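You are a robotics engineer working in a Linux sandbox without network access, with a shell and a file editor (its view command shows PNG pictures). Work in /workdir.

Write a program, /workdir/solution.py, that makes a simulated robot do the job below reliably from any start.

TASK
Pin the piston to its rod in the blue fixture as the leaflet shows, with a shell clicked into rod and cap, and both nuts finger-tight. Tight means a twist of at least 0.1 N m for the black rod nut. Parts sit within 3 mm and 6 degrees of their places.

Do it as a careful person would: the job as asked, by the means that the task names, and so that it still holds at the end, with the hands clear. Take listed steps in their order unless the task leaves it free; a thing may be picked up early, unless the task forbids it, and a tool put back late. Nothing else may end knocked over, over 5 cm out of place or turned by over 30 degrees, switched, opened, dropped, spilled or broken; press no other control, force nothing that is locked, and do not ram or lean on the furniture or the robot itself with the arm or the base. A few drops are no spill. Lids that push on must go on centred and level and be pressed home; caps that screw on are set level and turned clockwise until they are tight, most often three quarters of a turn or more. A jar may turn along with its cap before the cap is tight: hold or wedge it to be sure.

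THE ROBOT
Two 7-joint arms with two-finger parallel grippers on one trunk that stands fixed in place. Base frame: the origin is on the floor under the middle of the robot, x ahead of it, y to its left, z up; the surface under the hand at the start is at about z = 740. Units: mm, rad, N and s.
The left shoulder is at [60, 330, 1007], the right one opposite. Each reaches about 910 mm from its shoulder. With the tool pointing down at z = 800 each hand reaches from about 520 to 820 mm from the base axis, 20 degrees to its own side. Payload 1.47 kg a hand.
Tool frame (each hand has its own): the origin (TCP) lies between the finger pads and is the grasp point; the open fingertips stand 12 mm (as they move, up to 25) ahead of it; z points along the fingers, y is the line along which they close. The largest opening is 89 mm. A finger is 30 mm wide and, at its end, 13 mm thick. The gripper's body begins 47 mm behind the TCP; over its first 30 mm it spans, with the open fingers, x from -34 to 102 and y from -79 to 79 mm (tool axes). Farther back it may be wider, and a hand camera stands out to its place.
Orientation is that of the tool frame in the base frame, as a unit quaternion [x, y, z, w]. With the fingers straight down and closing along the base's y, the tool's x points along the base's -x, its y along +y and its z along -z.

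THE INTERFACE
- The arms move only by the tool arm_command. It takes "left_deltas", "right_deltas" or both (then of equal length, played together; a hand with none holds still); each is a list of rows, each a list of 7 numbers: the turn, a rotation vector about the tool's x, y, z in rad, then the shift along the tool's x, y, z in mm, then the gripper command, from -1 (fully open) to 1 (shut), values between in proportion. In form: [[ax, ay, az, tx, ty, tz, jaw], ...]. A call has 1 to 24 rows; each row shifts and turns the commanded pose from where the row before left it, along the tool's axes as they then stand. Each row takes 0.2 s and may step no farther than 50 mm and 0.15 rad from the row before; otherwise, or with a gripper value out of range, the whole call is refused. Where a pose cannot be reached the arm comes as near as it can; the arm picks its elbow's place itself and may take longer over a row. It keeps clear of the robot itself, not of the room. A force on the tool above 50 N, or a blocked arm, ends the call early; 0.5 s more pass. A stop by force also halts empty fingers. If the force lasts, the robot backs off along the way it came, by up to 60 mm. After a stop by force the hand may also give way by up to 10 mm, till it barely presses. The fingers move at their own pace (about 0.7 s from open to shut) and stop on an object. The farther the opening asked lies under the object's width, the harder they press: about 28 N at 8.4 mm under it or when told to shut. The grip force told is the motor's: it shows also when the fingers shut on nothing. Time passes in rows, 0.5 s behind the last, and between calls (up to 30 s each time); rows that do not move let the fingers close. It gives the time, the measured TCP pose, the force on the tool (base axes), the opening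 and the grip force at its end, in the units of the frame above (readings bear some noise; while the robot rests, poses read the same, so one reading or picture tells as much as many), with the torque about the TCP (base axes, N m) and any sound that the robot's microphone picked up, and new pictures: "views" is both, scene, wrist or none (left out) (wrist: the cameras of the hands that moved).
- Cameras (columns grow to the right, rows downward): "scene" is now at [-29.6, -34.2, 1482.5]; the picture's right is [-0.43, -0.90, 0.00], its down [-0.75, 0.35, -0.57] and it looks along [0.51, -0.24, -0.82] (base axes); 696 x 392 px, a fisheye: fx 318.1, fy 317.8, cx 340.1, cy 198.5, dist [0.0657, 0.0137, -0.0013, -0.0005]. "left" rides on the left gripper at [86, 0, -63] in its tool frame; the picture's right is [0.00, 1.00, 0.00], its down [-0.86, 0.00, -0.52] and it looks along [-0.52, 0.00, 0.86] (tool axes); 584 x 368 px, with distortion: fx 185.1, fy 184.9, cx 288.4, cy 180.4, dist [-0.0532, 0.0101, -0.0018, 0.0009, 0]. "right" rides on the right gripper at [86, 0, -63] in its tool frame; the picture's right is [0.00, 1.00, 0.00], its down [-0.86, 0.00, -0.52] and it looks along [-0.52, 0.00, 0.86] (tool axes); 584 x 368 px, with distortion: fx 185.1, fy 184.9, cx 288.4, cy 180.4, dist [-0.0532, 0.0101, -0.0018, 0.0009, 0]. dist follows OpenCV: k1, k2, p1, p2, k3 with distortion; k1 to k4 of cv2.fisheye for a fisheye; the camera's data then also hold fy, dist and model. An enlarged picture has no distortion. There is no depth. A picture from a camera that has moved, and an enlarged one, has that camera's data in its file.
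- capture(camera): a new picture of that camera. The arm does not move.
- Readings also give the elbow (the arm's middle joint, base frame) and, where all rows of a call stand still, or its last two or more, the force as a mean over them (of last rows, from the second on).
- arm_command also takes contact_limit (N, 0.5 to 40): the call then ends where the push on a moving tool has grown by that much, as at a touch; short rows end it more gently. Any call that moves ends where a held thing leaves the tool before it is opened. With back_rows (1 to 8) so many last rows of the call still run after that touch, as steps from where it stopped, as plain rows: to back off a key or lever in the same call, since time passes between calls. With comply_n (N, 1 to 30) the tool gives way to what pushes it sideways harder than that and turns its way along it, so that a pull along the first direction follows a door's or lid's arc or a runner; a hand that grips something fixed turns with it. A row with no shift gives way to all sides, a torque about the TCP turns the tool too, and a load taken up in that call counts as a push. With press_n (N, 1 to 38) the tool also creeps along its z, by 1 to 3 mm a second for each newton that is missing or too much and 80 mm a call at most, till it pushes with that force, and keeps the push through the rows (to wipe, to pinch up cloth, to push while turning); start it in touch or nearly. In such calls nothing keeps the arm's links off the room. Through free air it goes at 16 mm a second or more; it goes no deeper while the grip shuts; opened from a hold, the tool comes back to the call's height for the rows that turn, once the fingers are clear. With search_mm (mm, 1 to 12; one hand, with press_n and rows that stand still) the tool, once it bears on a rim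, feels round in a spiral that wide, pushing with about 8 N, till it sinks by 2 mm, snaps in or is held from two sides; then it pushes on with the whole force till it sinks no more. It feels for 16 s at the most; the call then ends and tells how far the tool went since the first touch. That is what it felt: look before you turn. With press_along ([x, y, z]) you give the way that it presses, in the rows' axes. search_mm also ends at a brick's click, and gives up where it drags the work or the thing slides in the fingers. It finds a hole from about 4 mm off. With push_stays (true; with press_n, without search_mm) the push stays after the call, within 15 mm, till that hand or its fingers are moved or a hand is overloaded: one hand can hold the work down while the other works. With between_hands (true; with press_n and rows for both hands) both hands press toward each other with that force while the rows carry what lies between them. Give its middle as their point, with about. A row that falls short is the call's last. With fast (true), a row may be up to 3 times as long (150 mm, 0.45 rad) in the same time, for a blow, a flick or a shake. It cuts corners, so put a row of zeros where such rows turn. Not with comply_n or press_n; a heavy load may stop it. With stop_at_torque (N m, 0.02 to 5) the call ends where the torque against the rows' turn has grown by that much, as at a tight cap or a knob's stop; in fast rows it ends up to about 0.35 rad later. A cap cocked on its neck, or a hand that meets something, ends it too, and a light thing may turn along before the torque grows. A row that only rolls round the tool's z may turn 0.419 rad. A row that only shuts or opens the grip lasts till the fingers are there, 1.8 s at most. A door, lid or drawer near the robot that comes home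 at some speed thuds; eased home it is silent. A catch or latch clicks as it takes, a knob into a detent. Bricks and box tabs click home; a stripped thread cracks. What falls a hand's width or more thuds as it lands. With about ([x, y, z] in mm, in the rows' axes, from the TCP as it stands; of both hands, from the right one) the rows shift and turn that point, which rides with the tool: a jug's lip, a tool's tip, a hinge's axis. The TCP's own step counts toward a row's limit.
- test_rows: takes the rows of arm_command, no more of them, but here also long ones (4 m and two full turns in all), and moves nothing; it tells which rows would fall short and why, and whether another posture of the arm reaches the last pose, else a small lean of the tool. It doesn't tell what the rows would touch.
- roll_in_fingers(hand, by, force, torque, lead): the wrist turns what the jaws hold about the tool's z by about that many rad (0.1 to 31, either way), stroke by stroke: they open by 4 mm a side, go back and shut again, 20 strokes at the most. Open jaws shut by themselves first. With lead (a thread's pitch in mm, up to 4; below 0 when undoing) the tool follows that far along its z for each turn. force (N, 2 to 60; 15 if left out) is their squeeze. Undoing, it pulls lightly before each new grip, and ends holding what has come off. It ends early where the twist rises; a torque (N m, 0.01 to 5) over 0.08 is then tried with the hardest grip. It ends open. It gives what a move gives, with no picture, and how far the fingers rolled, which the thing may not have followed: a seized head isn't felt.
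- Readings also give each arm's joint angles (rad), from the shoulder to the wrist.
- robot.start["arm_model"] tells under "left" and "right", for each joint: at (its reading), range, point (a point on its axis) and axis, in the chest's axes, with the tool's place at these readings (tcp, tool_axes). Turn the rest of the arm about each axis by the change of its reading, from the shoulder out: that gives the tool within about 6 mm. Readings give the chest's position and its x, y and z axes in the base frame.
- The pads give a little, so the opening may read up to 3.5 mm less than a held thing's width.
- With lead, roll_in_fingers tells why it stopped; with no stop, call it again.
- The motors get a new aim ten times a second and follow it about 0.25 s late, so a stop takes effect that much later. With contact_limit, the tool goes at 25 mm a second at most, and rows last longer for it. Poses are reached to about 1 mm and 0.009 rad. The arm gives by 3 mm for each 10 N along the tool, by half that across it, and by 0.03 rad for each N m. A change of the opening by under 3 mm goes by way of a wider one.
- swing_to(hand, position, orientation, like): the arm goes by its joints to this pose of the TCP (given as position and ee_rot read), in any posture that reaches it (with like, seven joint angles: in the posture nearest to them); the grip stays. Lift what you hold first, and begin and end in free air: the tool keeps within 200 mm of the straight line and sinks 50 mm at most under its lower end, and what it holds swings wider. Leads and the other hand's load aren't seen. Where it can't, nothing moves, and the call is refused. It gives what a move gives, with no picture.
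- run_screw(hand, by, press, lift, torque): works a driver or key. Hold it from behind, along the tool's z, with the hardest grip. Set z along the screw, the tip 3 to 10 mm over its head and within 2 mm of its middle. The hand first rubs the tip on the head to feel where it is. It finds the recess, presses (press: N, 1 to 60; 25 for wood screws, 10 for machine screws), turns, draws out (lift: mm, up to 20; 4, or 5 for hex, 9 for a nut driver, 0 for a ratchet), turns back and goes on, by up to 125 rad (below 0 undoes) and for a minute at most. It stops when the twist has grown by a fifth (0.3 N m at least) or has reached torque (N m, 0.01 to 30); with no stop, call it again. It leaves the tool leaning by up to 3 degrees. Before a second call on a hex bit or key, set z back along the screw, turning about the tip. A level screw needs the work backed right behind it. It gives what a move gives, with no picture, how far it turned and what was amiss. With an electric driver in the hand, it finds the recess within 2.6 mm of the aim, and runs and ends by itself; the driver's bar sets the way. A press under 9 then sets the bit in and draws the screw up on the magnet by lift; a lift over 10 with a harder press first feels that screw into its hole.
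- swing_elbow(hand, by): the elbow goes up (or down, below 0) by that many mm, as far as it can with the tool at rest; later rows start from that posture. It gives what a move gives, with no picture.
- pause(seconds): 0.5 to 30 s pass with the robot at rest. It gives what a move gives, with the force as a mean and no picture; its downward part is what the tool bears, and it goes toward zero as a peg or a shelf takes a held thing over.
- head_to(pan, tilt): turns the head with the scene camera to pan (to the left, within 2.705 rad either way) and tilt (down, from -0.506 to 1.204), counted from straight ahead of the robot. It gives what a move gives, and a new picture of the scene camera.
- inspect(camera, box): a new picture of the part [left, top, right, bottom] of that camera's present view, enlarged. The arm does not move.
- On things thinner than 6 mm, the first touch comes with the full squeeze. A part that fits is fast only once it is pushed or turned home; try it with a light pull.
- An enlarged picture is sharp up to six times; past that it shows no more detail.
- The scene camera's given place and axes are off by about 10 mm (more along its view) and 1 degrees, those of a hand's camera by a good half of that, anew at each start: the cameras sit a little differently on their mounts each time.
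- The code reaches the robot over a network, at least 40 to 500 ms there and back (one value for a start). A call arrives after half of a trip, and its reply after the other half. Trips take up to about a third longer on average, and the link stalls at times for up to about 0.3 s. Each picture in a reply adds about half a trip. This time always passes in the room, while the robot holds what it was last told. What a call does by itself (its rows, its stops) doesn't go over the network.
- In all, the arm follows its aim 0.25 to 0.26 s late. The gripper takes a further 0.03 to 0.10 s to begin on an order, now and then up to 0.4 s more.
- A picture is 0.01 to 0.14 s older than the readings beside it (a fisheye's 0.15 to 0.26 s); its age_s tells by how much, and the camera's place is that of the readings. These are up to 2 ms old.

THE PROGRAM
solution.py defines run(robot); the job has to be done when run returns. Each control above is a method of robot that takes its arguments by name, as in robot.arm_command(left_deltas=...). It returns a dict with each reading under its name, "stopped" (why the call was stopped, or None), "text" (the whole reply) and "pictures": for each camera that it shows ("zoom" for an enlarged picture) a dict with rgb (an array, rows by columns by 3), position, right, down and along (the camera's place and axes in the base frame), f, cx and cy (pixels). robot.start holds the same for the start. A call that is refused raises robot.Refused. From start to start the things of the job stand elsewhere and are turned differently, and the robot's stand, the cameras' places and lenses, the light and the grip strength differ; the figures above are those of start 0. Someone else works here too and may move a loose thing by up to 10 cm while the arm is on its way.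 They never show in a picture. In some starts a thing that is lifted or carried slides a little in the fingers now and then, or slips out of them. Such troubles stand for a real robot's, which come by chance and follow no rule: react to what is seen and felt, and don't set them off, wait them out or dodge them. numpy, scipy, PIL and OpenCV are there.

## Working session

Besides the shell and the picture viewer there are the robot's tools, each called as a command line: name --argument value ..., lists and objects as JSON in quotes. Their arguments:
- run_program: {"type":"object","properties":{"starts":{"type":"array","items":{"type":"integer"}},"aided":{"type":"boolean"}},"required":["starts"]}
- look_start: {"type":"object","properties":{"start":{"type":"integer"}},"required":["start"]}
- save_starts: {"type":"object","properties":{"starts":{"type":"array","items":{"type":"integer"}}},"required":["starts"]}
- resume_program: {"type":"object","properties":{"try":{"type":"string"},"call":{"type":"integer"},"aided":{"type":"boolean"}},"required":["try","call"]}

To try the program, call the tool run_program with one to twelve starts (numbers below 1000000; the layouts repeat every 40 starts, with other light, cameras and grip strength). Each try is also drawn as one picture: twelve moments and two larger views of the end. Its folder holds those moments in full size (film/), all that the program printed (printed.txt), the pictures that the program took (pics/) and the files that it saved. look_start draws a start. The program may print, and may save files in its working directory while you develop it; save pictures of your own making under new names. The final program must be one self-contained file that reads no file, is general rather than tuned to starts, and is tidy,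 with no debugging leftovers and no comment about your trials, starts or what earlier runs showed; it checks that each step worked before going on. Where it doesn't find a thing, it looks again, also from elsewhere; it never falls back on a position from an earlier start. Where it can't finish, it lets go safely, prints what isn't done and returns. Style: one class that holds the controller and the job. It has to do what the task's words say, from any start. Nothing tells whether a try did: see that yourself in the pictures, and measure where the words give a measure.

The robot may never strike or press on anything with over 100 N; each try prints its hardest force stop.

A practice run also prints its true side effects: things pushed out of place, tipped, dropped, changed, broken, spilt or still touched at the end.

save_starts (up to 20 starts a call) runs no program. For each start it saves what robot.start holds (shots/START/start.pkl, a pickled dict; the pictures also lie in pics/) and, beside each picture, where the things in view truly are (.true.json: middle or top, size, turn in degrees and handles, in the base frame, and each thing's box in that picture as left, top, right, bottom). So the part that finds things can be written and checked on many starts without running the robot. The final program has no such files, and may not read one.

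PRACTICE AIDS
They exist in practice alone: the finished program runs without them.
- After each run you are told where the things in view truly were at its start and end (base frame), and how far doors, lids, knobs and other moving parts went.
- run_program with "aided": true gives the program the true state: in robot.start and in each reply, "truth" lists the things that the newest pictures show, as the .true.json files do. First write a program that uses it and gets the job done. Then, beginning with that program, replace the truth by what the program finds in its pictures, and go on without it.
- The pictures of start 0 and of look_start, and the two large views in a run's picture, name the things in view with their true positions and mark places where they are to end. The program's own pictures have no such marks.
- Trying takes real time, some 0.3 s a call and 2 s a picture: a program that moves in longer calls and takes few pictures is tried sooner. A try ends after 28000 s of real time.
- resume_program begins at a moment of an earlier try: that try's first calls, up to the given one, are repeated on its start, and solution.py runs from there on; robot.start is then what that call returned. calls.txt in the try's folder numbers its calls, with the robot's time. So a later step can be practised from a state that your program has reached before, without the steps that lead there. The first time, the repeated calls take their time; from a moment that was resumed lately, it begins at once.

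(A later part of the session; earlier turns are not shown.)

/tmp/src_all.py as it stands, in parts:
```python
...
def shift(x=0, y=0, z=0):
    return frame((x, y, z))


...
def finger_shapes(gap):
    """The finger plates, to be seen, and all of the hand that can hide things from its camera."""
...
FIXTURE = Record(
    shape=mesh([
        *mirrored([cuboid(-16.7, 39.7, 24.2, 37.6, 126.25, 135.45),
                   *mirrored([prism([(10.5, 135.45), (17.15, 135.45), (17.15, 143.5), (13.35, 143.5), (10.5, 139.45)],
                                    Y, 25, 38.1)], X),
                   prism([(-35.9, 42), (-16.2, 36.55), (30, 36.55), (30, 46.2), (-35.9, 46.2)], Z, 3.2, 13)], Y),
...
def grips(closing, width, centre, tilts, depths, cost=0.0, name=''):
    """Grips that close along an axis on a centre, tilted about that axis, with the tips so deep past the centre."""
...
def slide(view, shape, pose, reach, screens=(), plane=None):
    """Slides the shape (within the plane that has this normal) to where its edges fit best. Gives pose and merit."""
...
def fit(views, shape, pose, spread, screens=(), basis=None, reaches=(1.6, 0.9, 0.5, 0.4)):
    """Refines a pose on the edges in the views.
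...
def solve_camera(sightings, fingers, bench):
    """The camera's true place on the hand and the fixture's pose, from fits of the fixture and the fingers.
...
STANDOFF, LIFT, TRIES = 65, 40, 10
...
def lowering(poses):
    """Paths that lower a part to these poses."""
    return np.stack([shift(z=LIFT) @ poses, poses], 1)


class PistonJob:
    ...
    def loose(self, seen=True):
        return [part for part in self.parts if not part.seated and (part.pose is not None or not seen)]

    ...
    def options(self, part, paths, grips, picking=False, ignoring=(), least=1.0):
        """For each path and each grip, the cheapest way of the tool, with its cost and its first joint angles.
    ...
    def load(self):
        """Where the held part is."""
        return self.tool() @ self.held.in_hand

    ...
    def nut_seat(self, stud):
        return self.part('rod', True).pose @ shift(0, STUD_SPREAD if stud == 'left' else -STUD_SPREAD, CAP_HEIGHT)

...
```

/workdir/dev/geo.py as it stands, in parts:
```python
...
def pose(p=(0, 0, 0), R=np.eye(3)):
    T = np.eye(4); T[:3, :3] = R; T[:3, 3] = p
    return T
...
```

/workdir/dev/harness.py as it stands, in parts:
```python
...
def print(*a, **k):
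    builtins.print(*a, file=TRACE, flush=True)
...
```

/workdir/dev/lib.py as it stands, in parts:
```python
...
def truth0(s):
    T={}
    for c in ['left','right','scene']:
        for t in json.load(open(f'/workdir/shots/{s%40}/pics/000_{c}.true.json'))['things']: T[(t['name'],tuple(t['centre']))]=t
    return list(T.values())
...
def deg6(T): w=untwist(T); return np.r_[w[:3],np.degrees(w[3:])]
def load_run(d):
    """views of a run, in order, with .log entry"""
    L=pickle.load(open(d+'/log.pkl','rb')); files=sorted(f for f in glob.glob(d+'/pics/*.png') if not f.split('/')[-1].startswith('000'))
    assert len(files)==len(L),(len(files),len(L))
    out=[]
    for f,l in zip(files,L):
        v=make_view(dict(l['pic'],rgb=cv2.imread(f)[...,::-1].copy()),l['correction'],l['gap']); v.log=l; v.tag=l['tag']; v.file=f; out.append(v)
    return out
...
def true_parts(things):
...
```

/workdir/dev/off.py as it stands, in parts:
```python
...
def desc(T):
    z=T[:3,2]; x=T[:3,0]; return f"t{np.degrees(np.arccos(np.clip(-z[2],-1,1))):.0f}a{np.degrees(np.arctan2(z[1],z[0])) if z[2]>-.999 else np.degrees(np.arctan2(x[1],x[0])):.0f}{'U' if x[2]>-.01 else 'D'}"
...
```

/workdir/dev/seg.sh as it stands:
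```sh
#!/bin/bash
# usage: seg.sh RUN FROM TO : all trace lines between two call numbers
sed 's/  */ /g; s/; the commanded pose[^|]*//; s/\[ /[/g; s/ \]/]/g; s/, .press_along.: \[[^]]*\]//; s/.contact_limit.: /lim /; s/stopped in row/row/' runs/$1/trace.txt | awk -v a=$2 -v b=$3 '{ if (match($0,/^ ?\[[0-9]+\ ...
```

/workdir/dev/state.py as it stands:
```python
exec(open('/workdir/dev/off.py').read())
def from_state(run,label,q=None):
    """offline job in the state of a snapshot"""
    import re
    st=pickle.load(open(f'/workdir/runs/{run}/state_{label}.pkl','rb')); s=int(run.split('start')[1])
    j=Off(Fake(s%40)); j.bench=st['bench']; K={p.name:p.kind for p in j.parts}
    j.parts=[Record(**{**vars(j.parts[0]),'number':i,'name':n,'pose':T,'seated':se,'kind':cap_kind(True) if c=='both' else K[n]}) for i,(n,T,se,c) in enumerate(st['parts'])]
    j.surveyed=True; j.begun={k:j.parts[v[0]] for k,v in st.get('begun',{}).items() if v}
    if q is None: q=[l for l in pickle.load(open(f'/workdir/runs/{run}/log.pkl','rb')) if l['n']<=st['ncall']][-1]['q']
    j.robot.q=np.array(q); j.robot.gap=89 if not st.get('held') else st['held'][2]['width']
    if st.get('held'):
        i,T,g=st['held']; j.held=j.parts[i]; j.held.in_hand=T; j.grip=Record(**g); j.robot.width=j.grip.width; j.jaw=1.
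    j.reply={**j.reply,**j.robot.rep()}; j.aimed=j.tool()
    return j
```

```bash
cd /workdir && W=330 bash dev/seg.sh 023_start1 476 490; echo; W=330 bash dev/seg.sh 023_start24 416 429; echo;  W=330 bash dev/seg.sh 023_start24 469 477; grep -h "search_mm" runs/023_start{2,4,5,19,21}/trace.txt | sed 's/  */ /g; s/, .press_along.: \[[^]]*\]//' | cut -c1-330
```

```text
 [476] t694 arm_c n3 at [-124.42 -4.83 69.9] F[0.2 0.4 0.1] M[-0.03 0.02 0.03] gap 13.2 hardest press of base, trunk or arm so far: 51 N | stops so far: 1
>> hand nut share 1.00 n283 change [-0.02 -0.42 0.07 -0.02 0.09 -0.] at [-124.94 -4.92 41.41 -0.07 0.23 -91.78] [([-63.8, 86.1, 6.1], 41.0, 0), ([-124.9, -3.8, 48.1], -62.0, 0)]
 [478] t696 arm_c n3 at [-125.91 4.57 137.7] F[0.7 0.6 -0.2] M[0. 0.01 0.] gap 13.2 hardest press of base, trunk or arm so far: 51 N | stops so far: 1
 [479] t698 swing n0 at [-48.79 31.73 247.79] F[-0.7 1.1 0.6] M[0.01 -0.01 -0.03] gap 13.2 dq 0.13 q [0.06 -0.07 0.14 2.06 0.01 1.16 -0.85] hardest press of base, trunk or arm so far: 51 N | stops so far: 1
 [480] t699 arm_c n2 at [0.6 30.61 248.99] F[-0.4 0.4 -0.4] M[-0.02 0. -0.01] gap 13.2 hardest press of base, trunk or arm so far: 51 N | stops so far: 1
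>> hand nut share 1.00 n281 change [0.25 -0.4 0.21 -0. 0.03 -0.01] at [0.26 30.73 220.38 -0.14 0.27 -0.06] [([-63.8, 86.1, 6.1], 41.0, 0), ([0.1, 31.1, 227.1], -91.0, 0)]
>> see rod share 0.82 n201 change [-0.46 0.36 0.01 -0.01 -0.02 0.07] at [-0.18 -0.72 153.33 -0.1 0.2 -0.12] [([0.1, 0.1, 108.1], -90.0, 0)]
 [483] t701 arm_c n2 at [-1. 32.22 233.39] F[-0.8 -0.3 -0.2] M[-0.02 0. 0.] gap 13.2 hardest press of base, trunk or arm so far: 51 N | stops so far: 1
 [484] t702 arm_c n2 at [1.2 31.21 229.19] F[1. -0.3 0.] M[0.01 0.01 -0.02] gap 13.2 hardest press of base, trunk or arm so far: 51 N | stops so far: 1
 [485] t703 arm_c n1 at [1.2 32.22 226.69] F[0.3 -0.4 -0.6] M[-0.02 -0.03 0.02] gap 13.2 hardest press of base, trunk or arm so far: 51 N | stops so far: 1
 glide err [1.11 0.57 0.04 -0.21 -0.15 -0.05]
 [486] t705 arm_c n15 {lim 2} at [0.6 31.92 221.69] F[0.2 -0.3 -0.4] M[-0.02 0.03 0.01] gap 13.2 hardest press of base, trunk or arm so far: 51 N | stops so far: 1 | row 8 : TOUCH
>> felt True nut [0.63 31.53 193.21 -0.31 0.04 -0.17]
 [487] t722 arm_c n3 {'press_n': 4, 'search_mm': 4} at [-0.2 30.52 216.69] F[-2.5 -1.2 6.5] M[-0.04 0.05 -0.05] gap 12.7 the right tool went since the first touch: [-0.8, -1.2, -0.2] | hardest press of base, trunk or arm so far: 51 N | stops so far: 1
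Trouble: the nut does not go onto the left stud.
== snapshot trouble487 call 487
 [488] t723 arm_c n1 at [-0.2 30.52 216.69] F[-1.5 -1.2 7.2] M[-0.02 0.03 -0.05] gap 12.7 hardest press of base, trunk or arm so far: 51 N | stops so far: 1
 [489] t724 arm_c n3 at [0.6 32.31 243.89] F[0.8 0.4 -0.9] M[-0.01 0.03 -0.01] gap 12.7 hardest press of base, trunk or arm so far: 51 N | stops so far: 1
>> hand nut share 1.00 n244 change [0.16 -0.7 -0.23 0.12 -0.16 0.05] at [-0.17 32.6 215.65 0.06 0.62 -0.32] [([-63.8, 86.1, 6.1], 41.0, 0), ([0.1, 33.1, 222.1], -90.0, 0)]

 [416] t674 arm_c n1 at [-97.52 59.96 30.05] F[0.2 -0.1 0.7] M[0. 0.01 0.03] gap 13.2 hardest press of base, trunk or arm so far: 110 N | stops so far: 2
 [417] t675 arm_c n3 at [-96.32 59.75 69.75] F[0.5 0.3 -0.8] M[0.03 0. 0.] gap 13.2 hardest press of base, trunk or arm so far: 110 N | stops so far: 2
>> hand nut share 0.99 n280 change [-0.58 0.58 -0.01 -0.02 -0.25 0.03] at [-96.85 58.59 39.77 -0.04 0.25 39.49] [([-97.7, 58.9, 46.6], -110.0, 1), ([74.5, 135.4, 5.6], -72.0, 0)]
 [419] t679 arm_c n11 at [2.3 31.18 248.05] F[-0.1 1. -0.1] M[0. -0.02 0.01] gap 13.2 hardest press of base, trunk or arm so far: 110 N | stops so far: 2
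>> hand nut share 1.00 n280 change [-0.11 0.07 0.18 0.01 0.01 0.07] at [1.1 31.11 218.1 0.09 0.54 -0.74] [([0.2, 31.6, 224.6], -150.0, 1), ([74.5, 135.4, 5.6], -72.0, 0)]
>> see rod share 0.70 n317 change [-0.73 -0.54 0.03 -0.13 -0.36 0.14] at [-0.28 -0.23 153.3 -0.04 0.05 -0.5] [([-0.9, 0.6, 107.6], -90.0, 0)]
 [422] t681 arm_c n2 at [0.41 31.58 235.65] F[-0.5 -0.6 -0.1] M[-0.01 -0.01 0.01] gap 13.2 hardest press of base, trunk or arm so far: 110 N | stops so far: 2
 [423] t682 arm_c n2 at [2.41 32.08 230.25] F[-0.4 -1.1 0.5] M[-0.04 -0.03 -0.02] gap 13.2 hardest press of base, trunk or arm so far: 110 N | stops so far: 2
 [424] t683 arm_c n1 at [1.41 32.48 228.25] F[-0.1 0.1 -0.3] M[0.04 -0.03 -0.02] gap 13.2 hardest press of base, trunk or arm so far: 110 N | stops so far: 2
 glide err [0.49 0.6 0.29 -0.11 0.06 0.28]
 [425] t685 arm_c n15 {lim 2} at [1.11 32.28 222.95] F[-1. 0. 0.] M[0. 0.02 -0.01] gap 12.9 hardest press of base, trunk or arm so far: 110 N | stops so far: 2 | row 8 : TOUCH
>> felt True nut [0.19 32.14 193.16 -0.15 0.11 -0.22]
 [426] t703 arm_c n3 {'press_n': 4, 'search_mm': 4} at [0.4 29.88 217.65] F[-2.5 -0.3 5.9] M[-0.02 0.04 -0.01] gap 12.9 the right tool went since the first touch: [-0.7, -2.2, -0.2] | hardest press of base, trunk or arm so far: 110 N | stops so far: 2
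Trouble: the nut does not go onto the left stud.
== snapshot trouble426 call 426
 [427] t704 arm_c n1 at [0.5 29.98 217.65] F[-2.3 -0.9 5.9] M[-0.01 0.04 -0.02] gap 12.9 hardest press of base, trunk or arm so far: 110 N | stops so far: 2
 [428] t706 arm_c n3 at [4.01 33.57 252.35] F[-0.1 0.3 0.5] M[0.03 0.01 -0.02] gap 0.1 hardest press of base, trunk or arm so far: 110 N | stops so far: 2 | row 3 : the held thing left the tool
Trouble: the nut has slipped.
== snapshot trouble428 call 428
 [429] t707 arm_c n1 at [4.01 33.57 252.75] F[-0.1 -0.2 1.] M[-0.02 0.01 0.03] gap 0.1 hardest press of base, trunk or arm so far: 110 N | stops so far: 2

 [469] t775 arm_c n2 at [-0.79 32.89 249.25] F[0.3 0.3 -0.2] M[0. -0.01 -0.02] gap 14.5 hardest press of base, trunk or arm so far: 110 N | stops so far: 2
>> hand nut share 0.98 n329 change [0.14 0.15 -0.24 0.09 0.11 0.05] at [-0.42 32.33 220.45 0.29 0.18 -0.54] [([-0.8, 32.6, 194.6], -153.0, 0), ([-0.8, 32.6, 226.6], -153.0, 1)]
>> see rod share 0.62 n126 change [0.07 0.17 0.06 0.12 0.29 0.77] at [-0.21 -0.06 153.36 0.08 0.33 0.27] [([-0.9, 0.6, 107.6], -90.0, 0)]
 [472] t778 arm_c n2 at [-0.29 32.59 234.05] F[0.2 0.7 -0.2] M[0.01 0. -0.03] gap 14.5 hardest press of base, trunk or arm so far: 110 N | stops so far: 2
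 [473] t779 arm_c n1 at [-0.09 33.19 230.55] F[-0.4 -0.6 -0.2] M[0.02 0.03 -0.04] gap 14.5 hardest press of base, trunk or arm so far: 110 N | stops so far: 2
 [474] t780 arm_c n1 at [-0.19 31.89 227.45] F[0.2 0. 1.] M[0. 0.02 0.02] gap 13.3 hardest press of base, trunk or arm so far: 110 N | stops so far: 2
 glide err [0.09 -0.91 0.16 -0.15 0.36 0.26]
 [475] t781 arm_c n15 {lim 2} at [-0.49 31.99 227.45] F[-0.6 -0.5 0.6] M[0.01 0. 0.01] gap 13.3 hardest press of base, trunk or arm so far: 110 N | stops so far: 2 | row 4 : TOUCH
>> felt True nut [-0.49 30.99 198.46 -0.07 0.69 0.53]
 [476] t798 arm_c n3 {'press_n': 4, 'search_mm': 4} at [0.71 32.48 227.55] F[-1.3 0.9 4.5] M[0.01 0. -0.04] gap 13.3 the right tool went since the first touch: [1.0, 0.5, -0.1] | hardest press of base, trunk or arm so far: 110 N | stops so far: 2
Trouble: the nut does not go onto the left stud.
== snapshot trouble476 call 476
 [477] t799 arm_c n1 at [0.71 32.48 227.55] F[-1.7 0.1 4.3] M[0. 0.02 0.01] gap 13.3 hardest press of base, trunk or arm so far: 110 N | stops so far: 2
 [332] t539 arm_c n3 {'press_n': 4, 'search_mm': 4} at [ -0.37 32.6 216.46] F[-0.9 0. 1. ] M[ 0.01 -0.04 -0.01] gap 13.2 the right tool went since the first touch: [-1.5, -0.2, -6.3] | stopped in row 3 : it sank and bears again, or is held from two sides; the commanded pose is now the measured one
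 [376] t738 arm_c n3 {'press_n': 4, 'search_mm': 4} at [ 0.61 -34. 217.97] F[-1.3 -1.2 0.8] M[-0.02 0. -0.03] gap 13.2 the right tool went since the first touch: [1.3, -0.2, 0.0] | stopped in row 3 : it sank and bears again, or is held from two sides; the commanded pose is now the measured one
 [400] t637 arm_c n3 {'press_n': 4, 'search_mm': 4} at [ -1.45 30.35 216.8 ] F[0.3 0.2 0. ] M[-0.01 0.01 -0.01] gap 12.7 the right tool went since the first touch: [-1.6, -1.1, -0.1] | stopped in row 3 : it sank and bears again, or is held from two sides; the commanded pose is now the measured one
 [364] t533 arm_c n3 {'press_n': 4, 'search_mm': 4} at [ -0.54 32.31 217.13] F[1.2 0.1 0.2] M[-0.04 0.01 0.01] gap 13.0 the right tool went since the first touch: [-2.5, -1.0, 0.0] | stopped in row 3 : it sank and bears again, or is held from two sides; the commanded pose is now the measured one
```

```bash
cd /workdir && for f in runs/0{1,2}*_start*/trace.txt; do grep -H -B3 -E "left the tool|heard: thud" $f | grep -vE "inspect|^--|>>" | sed -E 's/runs\/([0-9]+)_start([0-9]+)\/trace.txt./\1_\2/; s/  */ /g; s/F\[[^]]*\] M\[[^]]*\]//; s/hardest press.*stops so far: [0-9]+//; s/; the commanded.*one//; s/dq.*\]//' | cut -c1-150 | grep -B1 -E "left the tool|thud" | grep -v "^--"; done | tail -50; W=220 bash dev/seg.sh 023_start7 60 112 | sed 's/F\[[^]]*\] M\[[^]]*\]//' | grep -vE "glide" | head -60
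```

```text
012_17RuntimeError: a move ended 3 mm short: stopped in row 4 (right hand): the held thing left the tool
012_17
012_17rod RuntimeError('a move ended 3 mm short: stopped in row 4 (right hand): the held thing left the tool')
012_3 [63] t110 arm_c n3 at [ 10.78 168.84 59.98]  gap 80.1 
012_3 [64] t112 arm_c n3 at [ 11.68 168.14 62.48]  gap 0.3 stopped in row 1 : the held thing left the tool
012_3 raise RuntimeError(f'a move ended {distance:.0f} mm short: {stopped}')
012_3RuntimeError: a move ended 98 mm short: stopped in row 1 (right hand): the held thing left the tool
012_3
012_3rod RuntimeError('a move ended 98 mm short: stopped in row 1 (right hand): the held thing left the tool')
013_17 [80] t153 pause n0 {'seconds': 6} at [-13.68 176.24 60.42]  gap 80.0 
013_17 [81] t156 arm_c n4 at [-14.08 174.84 208.72]  gap 0.0 stopped in row 4 : the held thing left the tool
013_17 raise RuntimeError(f'a move ended {distance:.0f} mm short: {stopped}')
013_17RuntimeError: a move ended 2 mm short: stopped in row 4 (right hand): the held thing left the tool
013_17
013_17RuntimeError('a move ended 2 mm short: stopped in row 4 (right hand): the held thing left the tool')
014_17 [74] t134 arm_c n4 at [-14.2 175.89 203.6 ]  gap 79.9 
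014_17 [76] t138 arm_c n4 at [-12.76 175.41 63.24]  gap 0.2 heard: thud | stopped in row 4 : the held thing left the tool
014_17 raise RuntimeError(f'a move ended {distance:.0f} mm short: {stopped}')
014_17RuntimeError: a move ended 3 mm short: stopped in row 4 (right hand): the held thing left the tool
014_17
014_17RuntimeError('a move ended 3 mm short: stopped in row 4 (right hand): the held thing left the tool')
014_17 [120] t202 arm_c n3 at [-11.48 175.78 59.57]  gap 79.8 
014_17 [121] t204 arm_c n3 at [-12.08 174.68 205.77]  gap 79.8 heard: thud
015_17 [137] t221 arm_c n3 at [-54.08 170.29 68.31]  gap 24.9 
015_17 [138] t223 arm_c n4 at [-53.98 170.79 188.81]  gap 0.1 stopped in row 4 : the held thing left the tool
015_17 raise RuntimeError(f'a move ended {distance:.0f} mm short: {stopped}')
015_17RuntimeError: a move ended 1 mm short: stopped in row 4 (right hand): the held thing left the tool
020_20 [353] t484 arm_c n11 {'contact_limit': 3} at [ 1.36 34.53 222.49]  gap 12.8 stopped in row 8 : TOUCH; the commanded pose now lies on the row's 
020_20 [354] t503 roll_ n0 {'by': 25, 'lead': 1.25, 'torque': 0.2} at [ 3.56 34.23 220.49]  gap 0.0 heard: thud | fingers rolled: 3.84 | strokes: 2 | 
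020_3 [162] t259 arm_c n1 at [-219.61 167.29 85.06]  gap 16.8 
020_3 [163] t260 swing n0 at [-39.39 0.38 226.35]  gap 0.1  heard: thud
020_3Trouble: the shell has slipped.
020_3 [164] t261 arm_c n1 at [-39.39 0.48 226.35]  gap 0.1 stopped in row 1 : the held thing left the tool
020_3 [184] t296 arm_c n2 at [-137.93 -0.28 74.15]  gap 43.5 
020_3 [186] t300 arm_c n7 {'contact_limit': 5} at [-137.76 -2.18 39.95]  gap 0.0 stopped in row 7 : the held thing left the tool
020_36 [297] t417 arm_c n5 at [-206.03 15.58 64.98]  gap 0.1 stopped in row 1 : the held thing left the tool
020_36 [389] t545 arm_c n12 {'contact_limit': 3} at [ 2.83 34.94 224.14]  gap 12.9 stopped in row 9 : TOUCH; the commanded pose now lies on the row's 
020_36 [390] t564 roll_ n0 {'by': 25, 'lead': 1.25, 'torque': 0.2} at [ 3.13 35.84 220.94]  gap 0.1 heard: thud | fingers rolled: 2.793 | strokes: 2 |
023_19 [133] t240 arm_c n24 {'contact_limit': 3} at [ -4.17 177.09 120.1 ]  gap 79.9 stopped in row 7 : TOUCH; the commanded pose now lies on the row'
023_19 [134] t241 arm_c n1 at [ -3.37 176.29 120.5 ]  gap 88.7 heard: thud
023_21 [45] t90 arm_c n3 at [-155.86 -21.82 76.86]  gap 71.6 
023_21 [47] t95 arm_c n13 at [-78.42 -1.06 81.29]  gap 0.2 heard: thud | stopped in row 13 : the held thing left the tool
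023_24 [427] t704 arm_c n1 at [ 0.5 29.98 217.65]  gap 12.9 
023_24 [428] t706 arm_c n3 at [ 4.01 33.57 252.35]  gap 0.1  | stopped in row 3 : the held thing left the tool
023_4 [310] t495 arm_c n3 at [-117.85 141.93 64.6 ]  gap 80.1 
023_4 [312] t503 arm_c n24 at [-109.54 148.22 110.51]  gap 0.0 heard: thud | stopped in row 24 : the held thing left the tool
023_5 [110] t212 arm_c n1 at [-101.16 -99.53 49.39]  gap 16.7 
023_5 [111] t214 arm_c n3 at [-102.16 -99.42 66.39]  gap 0.0 stopped in row 3 : the held thing left the tool
023_7 [71] t144 swing n0 at [-104.54 -123.04 196.88]  gap 71.5  
023_7 [72] t147 swing n0 at [-90.09 1.02 97.87]  gap 0.0  stopped : the held thing left the tool
 [60] t127 arm_c n13 at [-227.47 -69.46 88.08]  gap 89.0 
>> see piston share 0.91 n717 change [-0.08 -0.17 -0. 0.03 -0.01 0.02] at [-238.51 -113.24 0.01 0.02 -0.02 76.49] [([-237.7, -112.6, 25.7], 167.0, 0)]
 [62] t129 arm_c n2 at [-231.72 -83.45 69.98]  gap 89.0 
 [63] t130 arm_c n2 at [-231.93 -87.35 65.98]  gap 89.0 
 [64] t131 arm_c n1 at [-232.84 -88.75 64.08]  gap 89.0 
 [65] t133 arm_c n7 {lim 5} at [-236.6 -108.94 39.98]  gap 89.0 
 [66] t134 arm_c n3 {lim 5} at [-238.5 -110.53 37.08]  gap 89.0 
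 [67] t136 arm_c n1 at [-237.5 -110.34 37.38]  gap 71.5 
 [68] t137 arm_c n3 at [-238.2 -111.03 77.38]  gap 71.5 
>> hand piston share 0.85 n691 change [0.3 -0.02 -0.16 0.13 -0.28 -0.07] at [-238.87 -113.96 40.31 0.17 -0.29 76.39] [([-238.7, -113.6, 65.7], 166.0, 0)]
 [70] t142 arm_c n1 at [-238.8 -107.95 97.18]  gap 71.5 
 [71] t144 swing n0 at [-104.54 -123.04 196.88]  gap 71.5 dq 0.04 q [1.56 0.26 -1.57 2.23 -0.35 0.77 1.67] 
 [72] t147 swing n0 at [-90.09 1.02 97.87]  gap 0.0 dq 0.03 q [0.96 0.31 -0.89 2.62 -0.29 -0.4 0.5] stopped : the held thing left the tool
Trouble: the piston has slipped.
== snapshot trouble72 call 72
 [73] t149 arm_c n1 at [-90.69 0.02 97.67]  gap 0.0 
 [74] t152 swing n0 at [-131. 30.14 349.37]  gap 0.0 dq 0.03 q [-0.53 -0.32 0.64 2.02 0.18 1.12 0.05] 
 [75] t154 arm_c n1 at [-130.8 30.04 349.37]  gap 88.6 
>> survey piston[-86. -1. 25.] rod[-26. 183. 10.] cap[-20. -140. 14.] pin[-140. -100. 28.] shell[-220. 65. 11.] shell[-217. 239. 11.] nut[-203. 142. 5.] nut[-85. -72. 5.]
>> plan piston cost 4.4 skirts t50a-2D -> t50a0D 0.6s
 [80] t159 arm_c n1 at [-130.81 30.02 349.41]  gap 88.6 
 [81] t162 swing n0 at [-56.26 -91.5 289.51]  gap 88.6 dq 0.01 q [-0.2 -0.13 0.32 2.27 -1.24 0.7 -0.14] 
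 [82] t164 swing n0 at [-142.8 0.44 91.21]  gap 88.6 dq 0.02 q [0.11 0.04 0.01 2.53 -2.66 0.27 -0.36] 
 [83] t165 arm_c n1 at [-141.3 1.04 81.51]  gap 88.6 
>> see piston share 0.78 n770 change [0.36 0.03 0.38 0.07 -0.19 0.29] at [-85.85 -1.32 0.38 -0.29 -0.11 177.79] [([-85.4, -1.1, 26.7], -92.0, 2)]
 [85] t167 arm_c n2 at [-125.3 0.59 66.18]  gap 88.6 
 [86] t168 arm_c n2 at [-121.8 0.28 65.28]  gap 88.6 
 [87] t168 arm_c n1 at [-119.6 -0.43 62.68]  gap 88.6 
 [88] t171 arm_c n7 {lim 5} at [-94.41 -1.9 41.37]  gap 88.6 
 [89] t172 arm_c n2 {lim 5} at [-92.61 -1.31 39.77]  gap 88.6 
 [90] t173 arm_c n1 at [-92.21 -2.01 39.57]  gap 71.8 
 [91] t174 arm_c n3 at [-94.01 -1.5 79.97]  gap 71.8 
>> hand piston share 0.85 n480 change [-0.03 0.35 -0.7 0.12 -1.04 0.52] at [-87.54 -1.39 41.36 -1.75 -0.09 177.4] [([-87.4, -1.1, 67.7], -93.0, 2)]
 [93] t178 arm_c n1 at [-92.5 -0.4 99.61]  gap 71.8 
 [94] t180 swing n0 at [-71.77 79.14 178.51]  gap 71.8 dq 0.02 q [0.58 0.51 -0.62 1.6 -2.47 -0.86 -0.18] 
 [95] t182 swing n0 at [-75.67 181.55 153.2]  gap 71.8 dq 0.07 q [0.76 0.47 -0.73 2.15 -1.35 -0.75 -1.41] 
 [96] t184 swing n0 at [-91.9 0.3 100.91]  gap 71.8 dq 0.04 q [1.07 0.48 -0.99 2.68 -0.26 -0.69 -2.56] 
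 [97] t185 arm_c n1 at [-80.5 -0.84 83.11]  gap 71.8 
>> hand piston share 0.67 n537 change [0.28 0.96 0.24 0.88 -2.42 0.48] at [-73.02 -0.14 44.22 -0.2 -2.66 -0.9] [([-74.4, -0.1, 69.7], -94.0, 2)]
 [99] t188 arm_c n3 at [-66.9 -0.18 44.77]  gap 71.8 
 [100] t189 arm_c n2 at [-47.6 -1.13 44.87]  gap 71.8 
 [101] t190 arm_c n2 at [-43.1 -0.65 44.57]  gap 71.8 
 [102] t191 arm_c n1 at [-40.1 -0.56 44.17]  gap 71.8 
 [103] t193 arm_c n8 {lim 12} at [-9.8 -0.84 44.67]  gap 71.8 
 [104] t195 arm_c n6 {lim 3} at [-9.7 -1.14 44.17]  gap 71.8 row 4 : TOUCH
>> felt True piston [-3.57 -0.48 5.04 -0.03 0.13 -0.04]
 [105] t198 arm_c n13 {lim 8} at [-4.7 -0.26 43.77]  gap 71.8 row 11 : TOUCH
>> felt True piston [1.43 0.4 4.64 -0.03 0.13 -0.04]
 [106] t199 arm_c n1 at [-4.4 -0.06 43.27]  gap 87.2 
 [107] t200 arm_c n5 at [-51.71 -1.62 87.77]  gap 87.2 
>> see piston share 0.90 n776 change [-1.22 -0.57 -1.03 0.04 -0.21 -2.72] at [0.22 -0.17 3.62 0.01 -0.08 -2.76] [([0.6, 0.7, 29.7], -93.0, 0)]
 [109] t203 arm_c n22 at [-35. 0.86 85.57]  gap 87.2 the right forearm leant on something, up to 29 N | stops so far: 1 | row 6 : the arm was blocked
Trouble: a move ended 64 mm short (row 6 (right hand): the arm was blocked
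== snapshot trouble109 call 109
 [110] t204 arm_c n20 at [-34.68 6.15 85.37]  gap 87.2 the right forearm leant on something, up to 19 N | stops so far: 2 | row 2 : the arm was blocked
Trouble: a move ended 92 mm short (row 2 (right hand): the arm was blocked
== snapshot trouble110 call 110
 [111] t206 arm_c n5 at [-112.08 5.58 188.17]  gap 87.2 stops so far: 2
 [112] t209 swing n0 at [98.35 -52.52 417.37]  gap 87.2 dq 0.06 q [0.16 0.17 -0.27 1.83 -1.05 -0.03 -0.58] stops so far: 2
```

```bash
cd /workdir && grep -E ">> (survey|plan)" runs/023_start8/trace.txt | sed 's/  */ /g' | cut -c1-200 | sed -n '1,2p;$p'; grep -E ">> (survey|plan)" runs/023_start8/trace.txt | tail -5 | cut -c1-150; cat > /tmp/q.py <<'E'
exec(open('/workdir/dev/state.py').read())
j=from_state('023_start8','trouble321')
for p in j.loose(): print(p.name,deg6(inv(j.bench)@p.pose))
print([(n,deg6(inv(j.bench)@T)) for n,T in true_parts(truth0(8)) if n=='nut'])
for p in j.loose():
    o=j.options(p,lowering(p.pose[None]),p.kind.grips,True)
    print([(p.kind.grips[k].name,desc(o.ways[0,k,0]),o.cost[0,k].round(1)) for k in np.flatnonzero(np.isfinite(o.cost[0]))][:12])
    o=j.options(p,np.array([[j.nut_seat('left') @ shift(z=LIFT), j.nut_seat('left')]]),p.kind.grips)
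    print(' put',[(p.kind.grips[k].name,desc(o.ways[0,k,0]),o.cost[0,k].round(1)) for k in np.flatnonzero(np.isfinite(o.cost[0]))][:12])
for run in ('023_start9','023_start16','023_start24','023_start1'):
    V=[v for v in load_run('runs/'+run) if v.tag=='fix']
    print(run,[(v.log['n'],deg6(v.log['correction']).round(1).tolist()) for v in V][:14:3],[v.log['n'] for v in V])
E
python3 /tmp/q.py
```

```text
>> survey piston[-132. 20. 25.] rod[ 15. 195. 10.] cap[-87. 95. 14.] pin[-140. -100. 28.] shell[-214. 93. 11.] shell[-241. 203. 11.] nut[-125. -169. 5.] nut[-149. 198. 5.]
>> survey piston[-131. 20. 25.] rod[ 15. 195. 10.] cap[-87. 95. 14.] pin[-140. -99. 28.] shell[-214. 93. 11.] shell[-241. 203. 11.] nut[-125. -169. 5.] nut[-149. 198. 5.]
>> plan nut None 0.8s
>> plan nut None 1.0s
>> plan nut None 0.9s
>> survey nut[-125. -169.    5.] nut[-149.  198.    5.]
>> plan nut None 1.0s
>> plan nut None 0.8s
nut [-125.12 -169.16    0.04    0.     -0.     52.88]
nut [-148.74  197.61    0.05    0.     -0.     -3.21]
[('nut', array([-123.83, -169.44,    0.12,    0.  ,   -0.  ,   -9.05])), ('nut', array([-147.52,  197.58,    0.13,   -0.  ,   -0.  ,  112.95]))]
[('', 't15a-91D', np.float64(4.0)), ('', 't24a-91D', np.float64(3.9)), ('', 't33a-91U', np.float64(3.9)), ('', 't33a-91D', np.float64(3.9)), ('', 't42a-91U', np.float64(3.9)), ('', 't42a-91D', np.float64(3.9)), ('', 't15a-83D', np.float64(3.6)), ('', 't24a-83D', np.float64(3.2)), ('', 't33a-83U', np.float64(3.2)), ('', 't33a-83D', np.float64(3.1)), ('', 't42a-83U', np.float64(3.1)), ('', 't42a-83D', np.float64(3.1))]
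 put [('', 't15a-85U', np.float64(8.0)), ('', 't15a-85D', np.float64(8.0)), ('', 't24a-84U', np.float64(8.0)), ('', 't24a-84D', np.float64(8.0)), ('', 't33a-84U', np.float64(8.1)), ('', 't33a-84D', np.float64(8.1)), ('', 't42a-84U', np.float64(8.2)), ('', 't42a-84D', np.float64(8.2)), ('', 't15a-77U', np.float64(7.4)), ('', 't15a-77D', np.float64(7.4)), ('', 't24a-76U', np.float64(7.5)), ('', 't24a-76D', np.float64(7.5))]
[('flats', 't0a33U', np.float64(2.6)), ('flats', 't0a33U', np.float64(2.6)), ('', 't15a93U', np.float64(3.7)), ('', 't15a-147D', np.float64(3.6)), ('', 't24a93U', np.float64(3.9)), ('', 't24a-147D', np.float64(3.6)), ('', 't33a-87U', np.float64(4.0)), ('', 't33a-147D', np.float64(3.7)), ('', 't42a93U', np.float64(4.1)), ('', 't42a-147D', np.float64(3.8)), ('flats', 't0a41U', np.float64(1.8)), ('flats', 't0a41U', np.float64(1.8))]
 put [('', 't15a-85U', np.float64(8.0)), ('', 't15a-85D', np.float64(8.0)), ('', 't24a-84U', np.float64(8.0)), ('', 't24a-84D', np.float64(8.0)), ('', 't33a-84U', np.float64(8.1)), ('', 't33a-84D', np.float64(8.1)), ('', 't42a-84U', np.float64(8.2)), ('', 't42a-84D', np.float64(8.2)), ('', 't15a-77U', np.float64(7.4)), ('', 't15a-77D', np.float64(7.4)), ('', 't24a-76U', np.float64(7.5)), ('', 't24a-76D', np.float64(7.5))]
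023_start9 [(5, [0.0, 0.0, 0.0, 0.0, 0.0, 0.0]), (13, [-3.1, 8.0, -0.5, 0.2, -0.1, 0.3]), (19, [-2.7, 6.5, -1.0, -0.0, -0.1, 0.4]), (27, [-0.1, 0.1, -0.7, -0.2, -0.1, 0.0]), (34, [-3.0, 5.4, -1.1, -0.2, -0.1, 0.3])] [5, 8, 10, 13, 15, 17, 19, 21, 24, 27, 29, 32, 34]
023_start16 [(4, [0.0, 0.0, 0.0, 0.0, 0.0, 0.0]), (11, [1.3, -1.6, 13.5, -0.9, -0.1, -0.1]), (17, [0.7, 0.1, 14.1, -0.7, -0.0, -0.0]), (24, [-0.0, 0.9, 14.3, -0.4, -0.1, 0.0]), (31, [0.5, 1.3, 14.3, -0.5, -0.1, 0.1])] [4, 6, 8, 11, 13, 15, 17, 19, 22, 24, 26, 29, 31]
023_start24 [(4, [0.0, 0.0, 0.0, 0.0, 0.0, 0.0]), (11, [3.8, 5.2, 3.9, -0.3, -0.3, 0.1]), (17, [4.5, 3.8, 3.2, -0.5, -0.3, -0.1]), (24, [0.0, 0.3, 3.4, -0.7, -0.3, 0.0]), (31, [4.6, 2.6, 3.1, -0.7, -0.3, -0.1])] [4, 6, 8, 11, 13, 15, 17, 19, 22, 24, 26, 29, 31]
023_start1 [(5, [0.0, 0.0, 0.0, 0.0, 0.0, 0.0]), (12, [-1.1, -0.6, -4.8, -1.0, -0.0, -0.1])] [5, 7, 9, 12, 14]
```

```bash
cd /workdir && cat > /tmp/q.py <<'E'
exec(open('/workdir/dev/lib.py').read())
for run in ('023_start9','023_start16','023_start24'):
    V=[v for v in load_run('runs/'+run) if v.tag=='fix'][:8]
    S=[]; last=pickle.load(open(f'runs/{run}/state_make_room0.pkl','rb'))
    for view in V:
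        screens = [(finger_shapes(view.gap).whole, view.tool)]
        pose, _ = slide(view, FIXTURE.shape, view.log['bench'], 35, screens)
        r = fit([view], FIXTURE.shape, pose, (15, 15, 15, 2, 2, 2), lambda _: screens, basis=pose, reaches=(5, 3.5, 2.5, 1.6, 1, 0.7))
        if r.share>.5: S.append((view,r))
        c,b,m=solve_camera(S,[],view.log['bench']) if S else (np.eye(4),np.eye(4),0)
        seen=view.given@last['correction']@inv(view.camera)@r.pose
        print(run,view.log['n'],round(r.share,2),r.count,'misfit',round(m,2),'err',deg6(inv(last['bench'])@seen), 'start err',deg6(inv(last['bench'])@view.given@last['correction']@inv(view.camera)@pose))
E
python3 /tmp/q.py
```

```text
023_start9 5 0.57 1013 misfit 0.39 err [ 0.23  0.28  0.27 -0.14  1.53  0.03] start err [ 3.58 -1.5   4.63  0.12  0.18 -0.25]
023_start9 8 0.92 1289 misfit 3.3 err [ 0.32  0.05  0.28 -0.04  0.    0.07] start err [0.43 1.8  0.22 1.27 0.85 0.01]
023_start9 10 0.9 1319 misfit 3.22 err [-0.02 -0.03  0.13  0.03  0.03 -0.06] start err [-0.23  0.36  0.15  0.56  0.19  0.17]
023_start9 13 0.91 1359 misfit 3.1 err [-0.31 -0.17 -0.05 -0.02  0.07 -0.06] start err [-0.98 -0.24  0.93 -0.33  0.17  0.07]
023_start9 15 0.89 937 misfit 3.0 err [-0.09 -0.07 -0.23  0.02 -0.05 -0.03] start err [0.25 0.26 0.33 0.04 0.28 0.01]
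023_start9 17 0.9 908 misfit 2.85 err [ 0.22  0.48  1.08  0.16 -0.02 -0.03] start err [0.2  0.07 0.35 0.08 0.18 0.  ]
023_start9 19 0.87 1001 misfit 2.73 err [ 0.4   0.19 -0.19 -0.    0.   -0.03] start err [ 0.    0.15  0.49 -0.1   0.14 -0.  ]
023_start9 21 0.84 1177 misfit 2.61 err [0.44 0.18 0.44 0.13 0.19 0.1 ] start err [ 0.3   0.11  0.24  0.15  0.02 -0.03]
023_start16 4 0.55 973 misfit 0.65 err [-0.12 -0.25 -1.19 -0.03 -1.49 -0.05] start err [ -3.51  -0.85 -12.86   0.05   0.48   0.01]
023_start16 6 0.93 1317 misfit 3.17 err [ 0.21 -0.06 -0.09 -0.06 -0.06  0.13] start err [ 2.37 -1.59 -0.05 -1.29 -0.71 -0.06]
023_start16 8 0.91 1317 misfit 3.23 err [ 0.27 -0.06 -0.22 -0.05  0.03 -0.1 ] start err [ 0.32 -0.56 -0.31 -0.68  0.13  0.05]
023_start16 11 0.85 1286 misfit 3.22 err [-0.26  0.   -0.24 -0.03  0.02  0.04] start err [ 0.55  0.25 -1.12  0.36 -0.28 -0.02]
023_start16 13 0.92 955 misfit 3.1 err [-0.31  0.46 -0.18  0.01  0.02 -0.03] start err [ 0.44 -0.01 -0.91 -0.06 -0.31  0.02]
023_start16 15 0.89 974 misfit 2.98 err [ 0.18  0.02  0.35  0.03 -0.01 -0.01] start err [ 0.74 -0.32 -0.7  -0.11 -0.2   0.01]
023_start16 17 0.9 968 misfit 2.89 err [ 0.24 -0.06 -0.07 -0.11  0.03 -0.08] start err [ 0.55  0.58 -0.39  0.1  -0.16  0.01]
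023_start16 19 0.91 1156 misfit 2.84 err [0.74 0.51 0.39 0.18 0.14 0.1 ] start err [ 1.11  0.74 -0.21 -0.13 -0.06  0.  ]
023_start24 4 0.54 988 misfit 0.38 err [ 0.2   0.26  0.19 -0.08  1.82 -0.14] start err [ 4.45  1.28  0.09  0.28  0.66 -0.05]
023_start24 6 0.9 1289 misfit 3.83 err [ 0.12  0.11  0.05 -0.05 -0.07  0.02] start err [ 0.06  3.34  1.29  1.53  0.98 -0.16]
023_start24 8 0.86 1320 misfit 3.76 err [ 0.14  0.    0.09  0.01 -0.06 -0.03] start err [ 0.43  0.85 -0.14  0.67  0.09  0.05]
023_start24 11 0.89 1236 misfit 3.54 err [-0.04  0.32  0.15 -0.1   0.03  0.01] start err [-0.13  0.6   0.57 -0.32  0.27  0.01]
023_start24 13 0.87 932 misfit 3.44 err [-0.29  0.04 -0.48 -0.01 -0.09  0.02] start err [-0.46  0.3   0.59  0.03  0.32 -0.  ]
023_start24 15 0.9 983 misfit 3.28 err [ 0.67 -0.08  0.44  0.04 -0.07 -0.05] start err [0.21 0.15 0.22 0.11 0.19 0.01]
023_start24 17 0.88 1029 misfit 3.12 err [-0.17  0.36 -0.14 -0.13  0.02 -0.12] start err [ 0.24  0.36  0.32 -0.07  0.16 -0.  ]
023_start24 19 0.86 1161 misfit 2.99 err [ 0.48 -0.35  0.88  0.1  -0.02  0.04] start err [ 0.2   0.06 -0.01  0.14  0.06 -0.03]
```

```bash
cd /workdir && W=230 bash dev/seg.sh 023_start19 40 62 | sed 's/F\[[^]]*\] M\[[^]]*\]//' | grep -E ">>|Trouble"; W=230 bash dev/seg.sh 023_start19 100 136 | sed 's/F\[[^]]*\] M\[[^]]*\]//' | grep -E ">>|Trouble"; echo; W=230 bash dev/seg.sh 023_start1 60 101 | sed 's/F\[[^]]*\] M\[[^]]*\]//' | grep -E ">>|Trouble"; echo; W=230 bash dev/seg.sh 023_start15 40 66 | sed 's/F\[[^]]*\] M\[[^]]*\]//' | grep -E ">>|Trouble"
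```

```text
>> hand piston share 0.84 n746 change [0.61 -0.08 -0.63 0.11 0.03 0.12] at [-242.35 -136.35 39.48 -0.05 0.01 -29.83] [([-241.6, -136.5, 64.9], -120.0, 0)]
>> hand piston share 0.83 n744 change [-0.15 -0.51 0.25 0.13 0.36 0.22] at [-169.89 24.63 40.68 0.61 -0.58 59.4] [([-169.5, 24.5, 66.9], -31.0, 1)]
>> felt True piston [-170.18 24.51 0.56 0. 0.47 59.83]
>> survey piston[-170. 25. 25.] rod[-18. 195. 10.] cap[-177. 227. 14.] pin[-141. -100. 28.] shell[-152. 145. 11.] shell[-264. 97. 11.] nut[-271. 175. 5.] nut[-69. 65. 5.]
>> plan piston cost 3.8 skirts t50a-120U -> t50a0U 1.1s
>> see piston share 0.09 n827 change [0.43 -0.14 -0.01 -0. -0. -0.04] at [-169.54 24.43 -0. -0. -0. 59.81] [([-213.6, -29.5, 25.9], -31.0, 0)]
Trouble: the piston is not where it should be.
>> survey rod[-18. 195. 10.] cap[-177. 227. 14.] pin[-140. -100. 28.] shell[-151. 145. 11.] shell[-263. 97. 11.] nut[-270. 174. 5.] nut[-69. 65. 5.]
>> plan rod cost 9.6 ends t0a-168U -> t90a0D 0.7s
>> see rod share 0.97 n491 change [-0.18 -0.24 -0.03 -0.04 -0.1 0.02] at [28.62 204.05 9.63 -121.02 -12.51 -121.21] [([-16.5, 194.5, 10.9], -78.0, 90)]
>> hand rod share 0.96 n379 change [-0.52 -0.13 -0.98 0.36 0.14 -0.04] at [28.03 204.1 50.26 -121.57 -12.85 -121.03] [([-17.5, 194.5, 50.9], -78.0, 90)]
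>> hand rod share 0.94 n360 change [7.97 -0.24 -1.01 -0.41 -2.31 -0.14] at [-51.76 -0.68 196.71 -0.57 -2.49 0.31] [([-49.5, -0.5, 149.9], -89.0, 2)]
Trouble: the rod lies badly in the hand.
>> hand rod share 0.96 n359 change [0.28 -0.15 -0.79 -0.21 0.3 0.11] at [-51.95 -0.72 196.51 -0.42 -2.33 0.5] [([-49.5, -0.5, 149.9], -89.0, 2)]
>> hand rod share 0.98 n389 change [4.09 -0.14 -1.27 0.13 -17.55 0.12] at [-45.31 196.51 50.25 -90.71 24.26 123.87] [([-5.5, 173.5, 36.9], 60.0, 72)]
>> felt True rod [-2.08 176.07 115.23 -88.12 23.57 125.92]

>> survey piston[-155. 18. 25.] rod[-66. 202. 10.] cap[-35. -141. 14.] pin[-141. -100. 28.] shell[-217. 122. 11.] shell[-203. 196. 11.] nut[-217. -158. 5.] nut[-64. 86. 5.]
>> plan piston cost 8.9 skirts t60a-99U -> t60a0U 3.3s
>> see piston share 0.89 n854 change [0.14 -0.17 -0.24 -0.07 -0. 0.27] at [-154.73 17.74 -0.23 -0.05 -0.06 -98.98] [([-153.9, 18.2, 26.1], 171.0, 0)]
>> hand piston share 0.88 n690 change [0.94 0.49 0.6 -0.18 0.11 0.12] at [-156.29 15.44 39.78 -0.1 -0.13 -99.03] [([-155.9, 16.2, 66.1], 171.0, 0)]
Trouble: the piston lies badly in the hand.
>> hand piston share 0.89 n691 change [0.62 0.42 0.25 0.05 -0.02 -0.06] at [-156.02 15.46 39.63 0.03 -0.08 -99.08] [([-155.9, 16.2, 66.1], 171.0, 0)]
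>> hand piston share 0.88 n683 change [0.62 0.44 0.25 0.04 0.13 -0.02] at [-231.19 -4.35 41.11 -0.06 0.01 60.11] [([-230.9, -2.8, 67.1], 150.0, 0)]
>> felt True piston [-229.9 -4.89 -0.36 -0.12 -0.26 60.12]
>> survey piston[-230. -5. 25.] rod[-65. 202. 10.] cap[-35. -142. 14.] pin[-140. -100. 28.] shell[-216. 122. 11.] shell[-203. 195. 11.] nut[-217. -159. 5.] nut[-64. 86. 5.]
>> plan piston cost 4.9 skirts t50a-120D -> t50a0D 3.3s
>> see piston share 0.12 n773 change [-1.33 -0.68 -0.11 0. 0.04 -2.94] at [-231.58 -5.82 -0.1 0.03 0.04 57.09] [([-237.9, -93.8, 26.1], 151.0, 0)]
Trouble: the piston is not where it should be.

>> hand piston share 0.88 n469 change [0.4 0.31 -0.72 0.04 0.16 -0.11] at [-139.93 -3.15 40.86 -0.18 -0.13 -154.08] [([-139.8, -2.0, 66.6], 116.0, 0)]
>> hand piston share 0.68 n473 change [0.98 0.41 -0.14 0.19 -0.58 0.33] at [-74.41 0.46 44.76 0.11 -0.85 -0.06] [([-73.8, 0.9, 70.6], 87.0, 1)]
>> felt True piston [-3.87 -0.44 4.59 -0.01 -0.29 -0.11]
>> felt True piston [-0.26 0.21 4.94 0.2 0.12 -0.02]
>> see piston share 0.93 n771 change [0.51 -0.3 -0.55 -0.13 -0.26 -3.52] at [0.25 -0.09 4.4 0.07 -0.15 -3.54] [([0.2, 0.9, 29.6], 86.0, 0)]
Trouble: a move ended 68 mm short (row 6 (right hand): the arm was blocked
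Trouble: a move ended 96 mm short (row 2 (right hand): the arm was blocked
```

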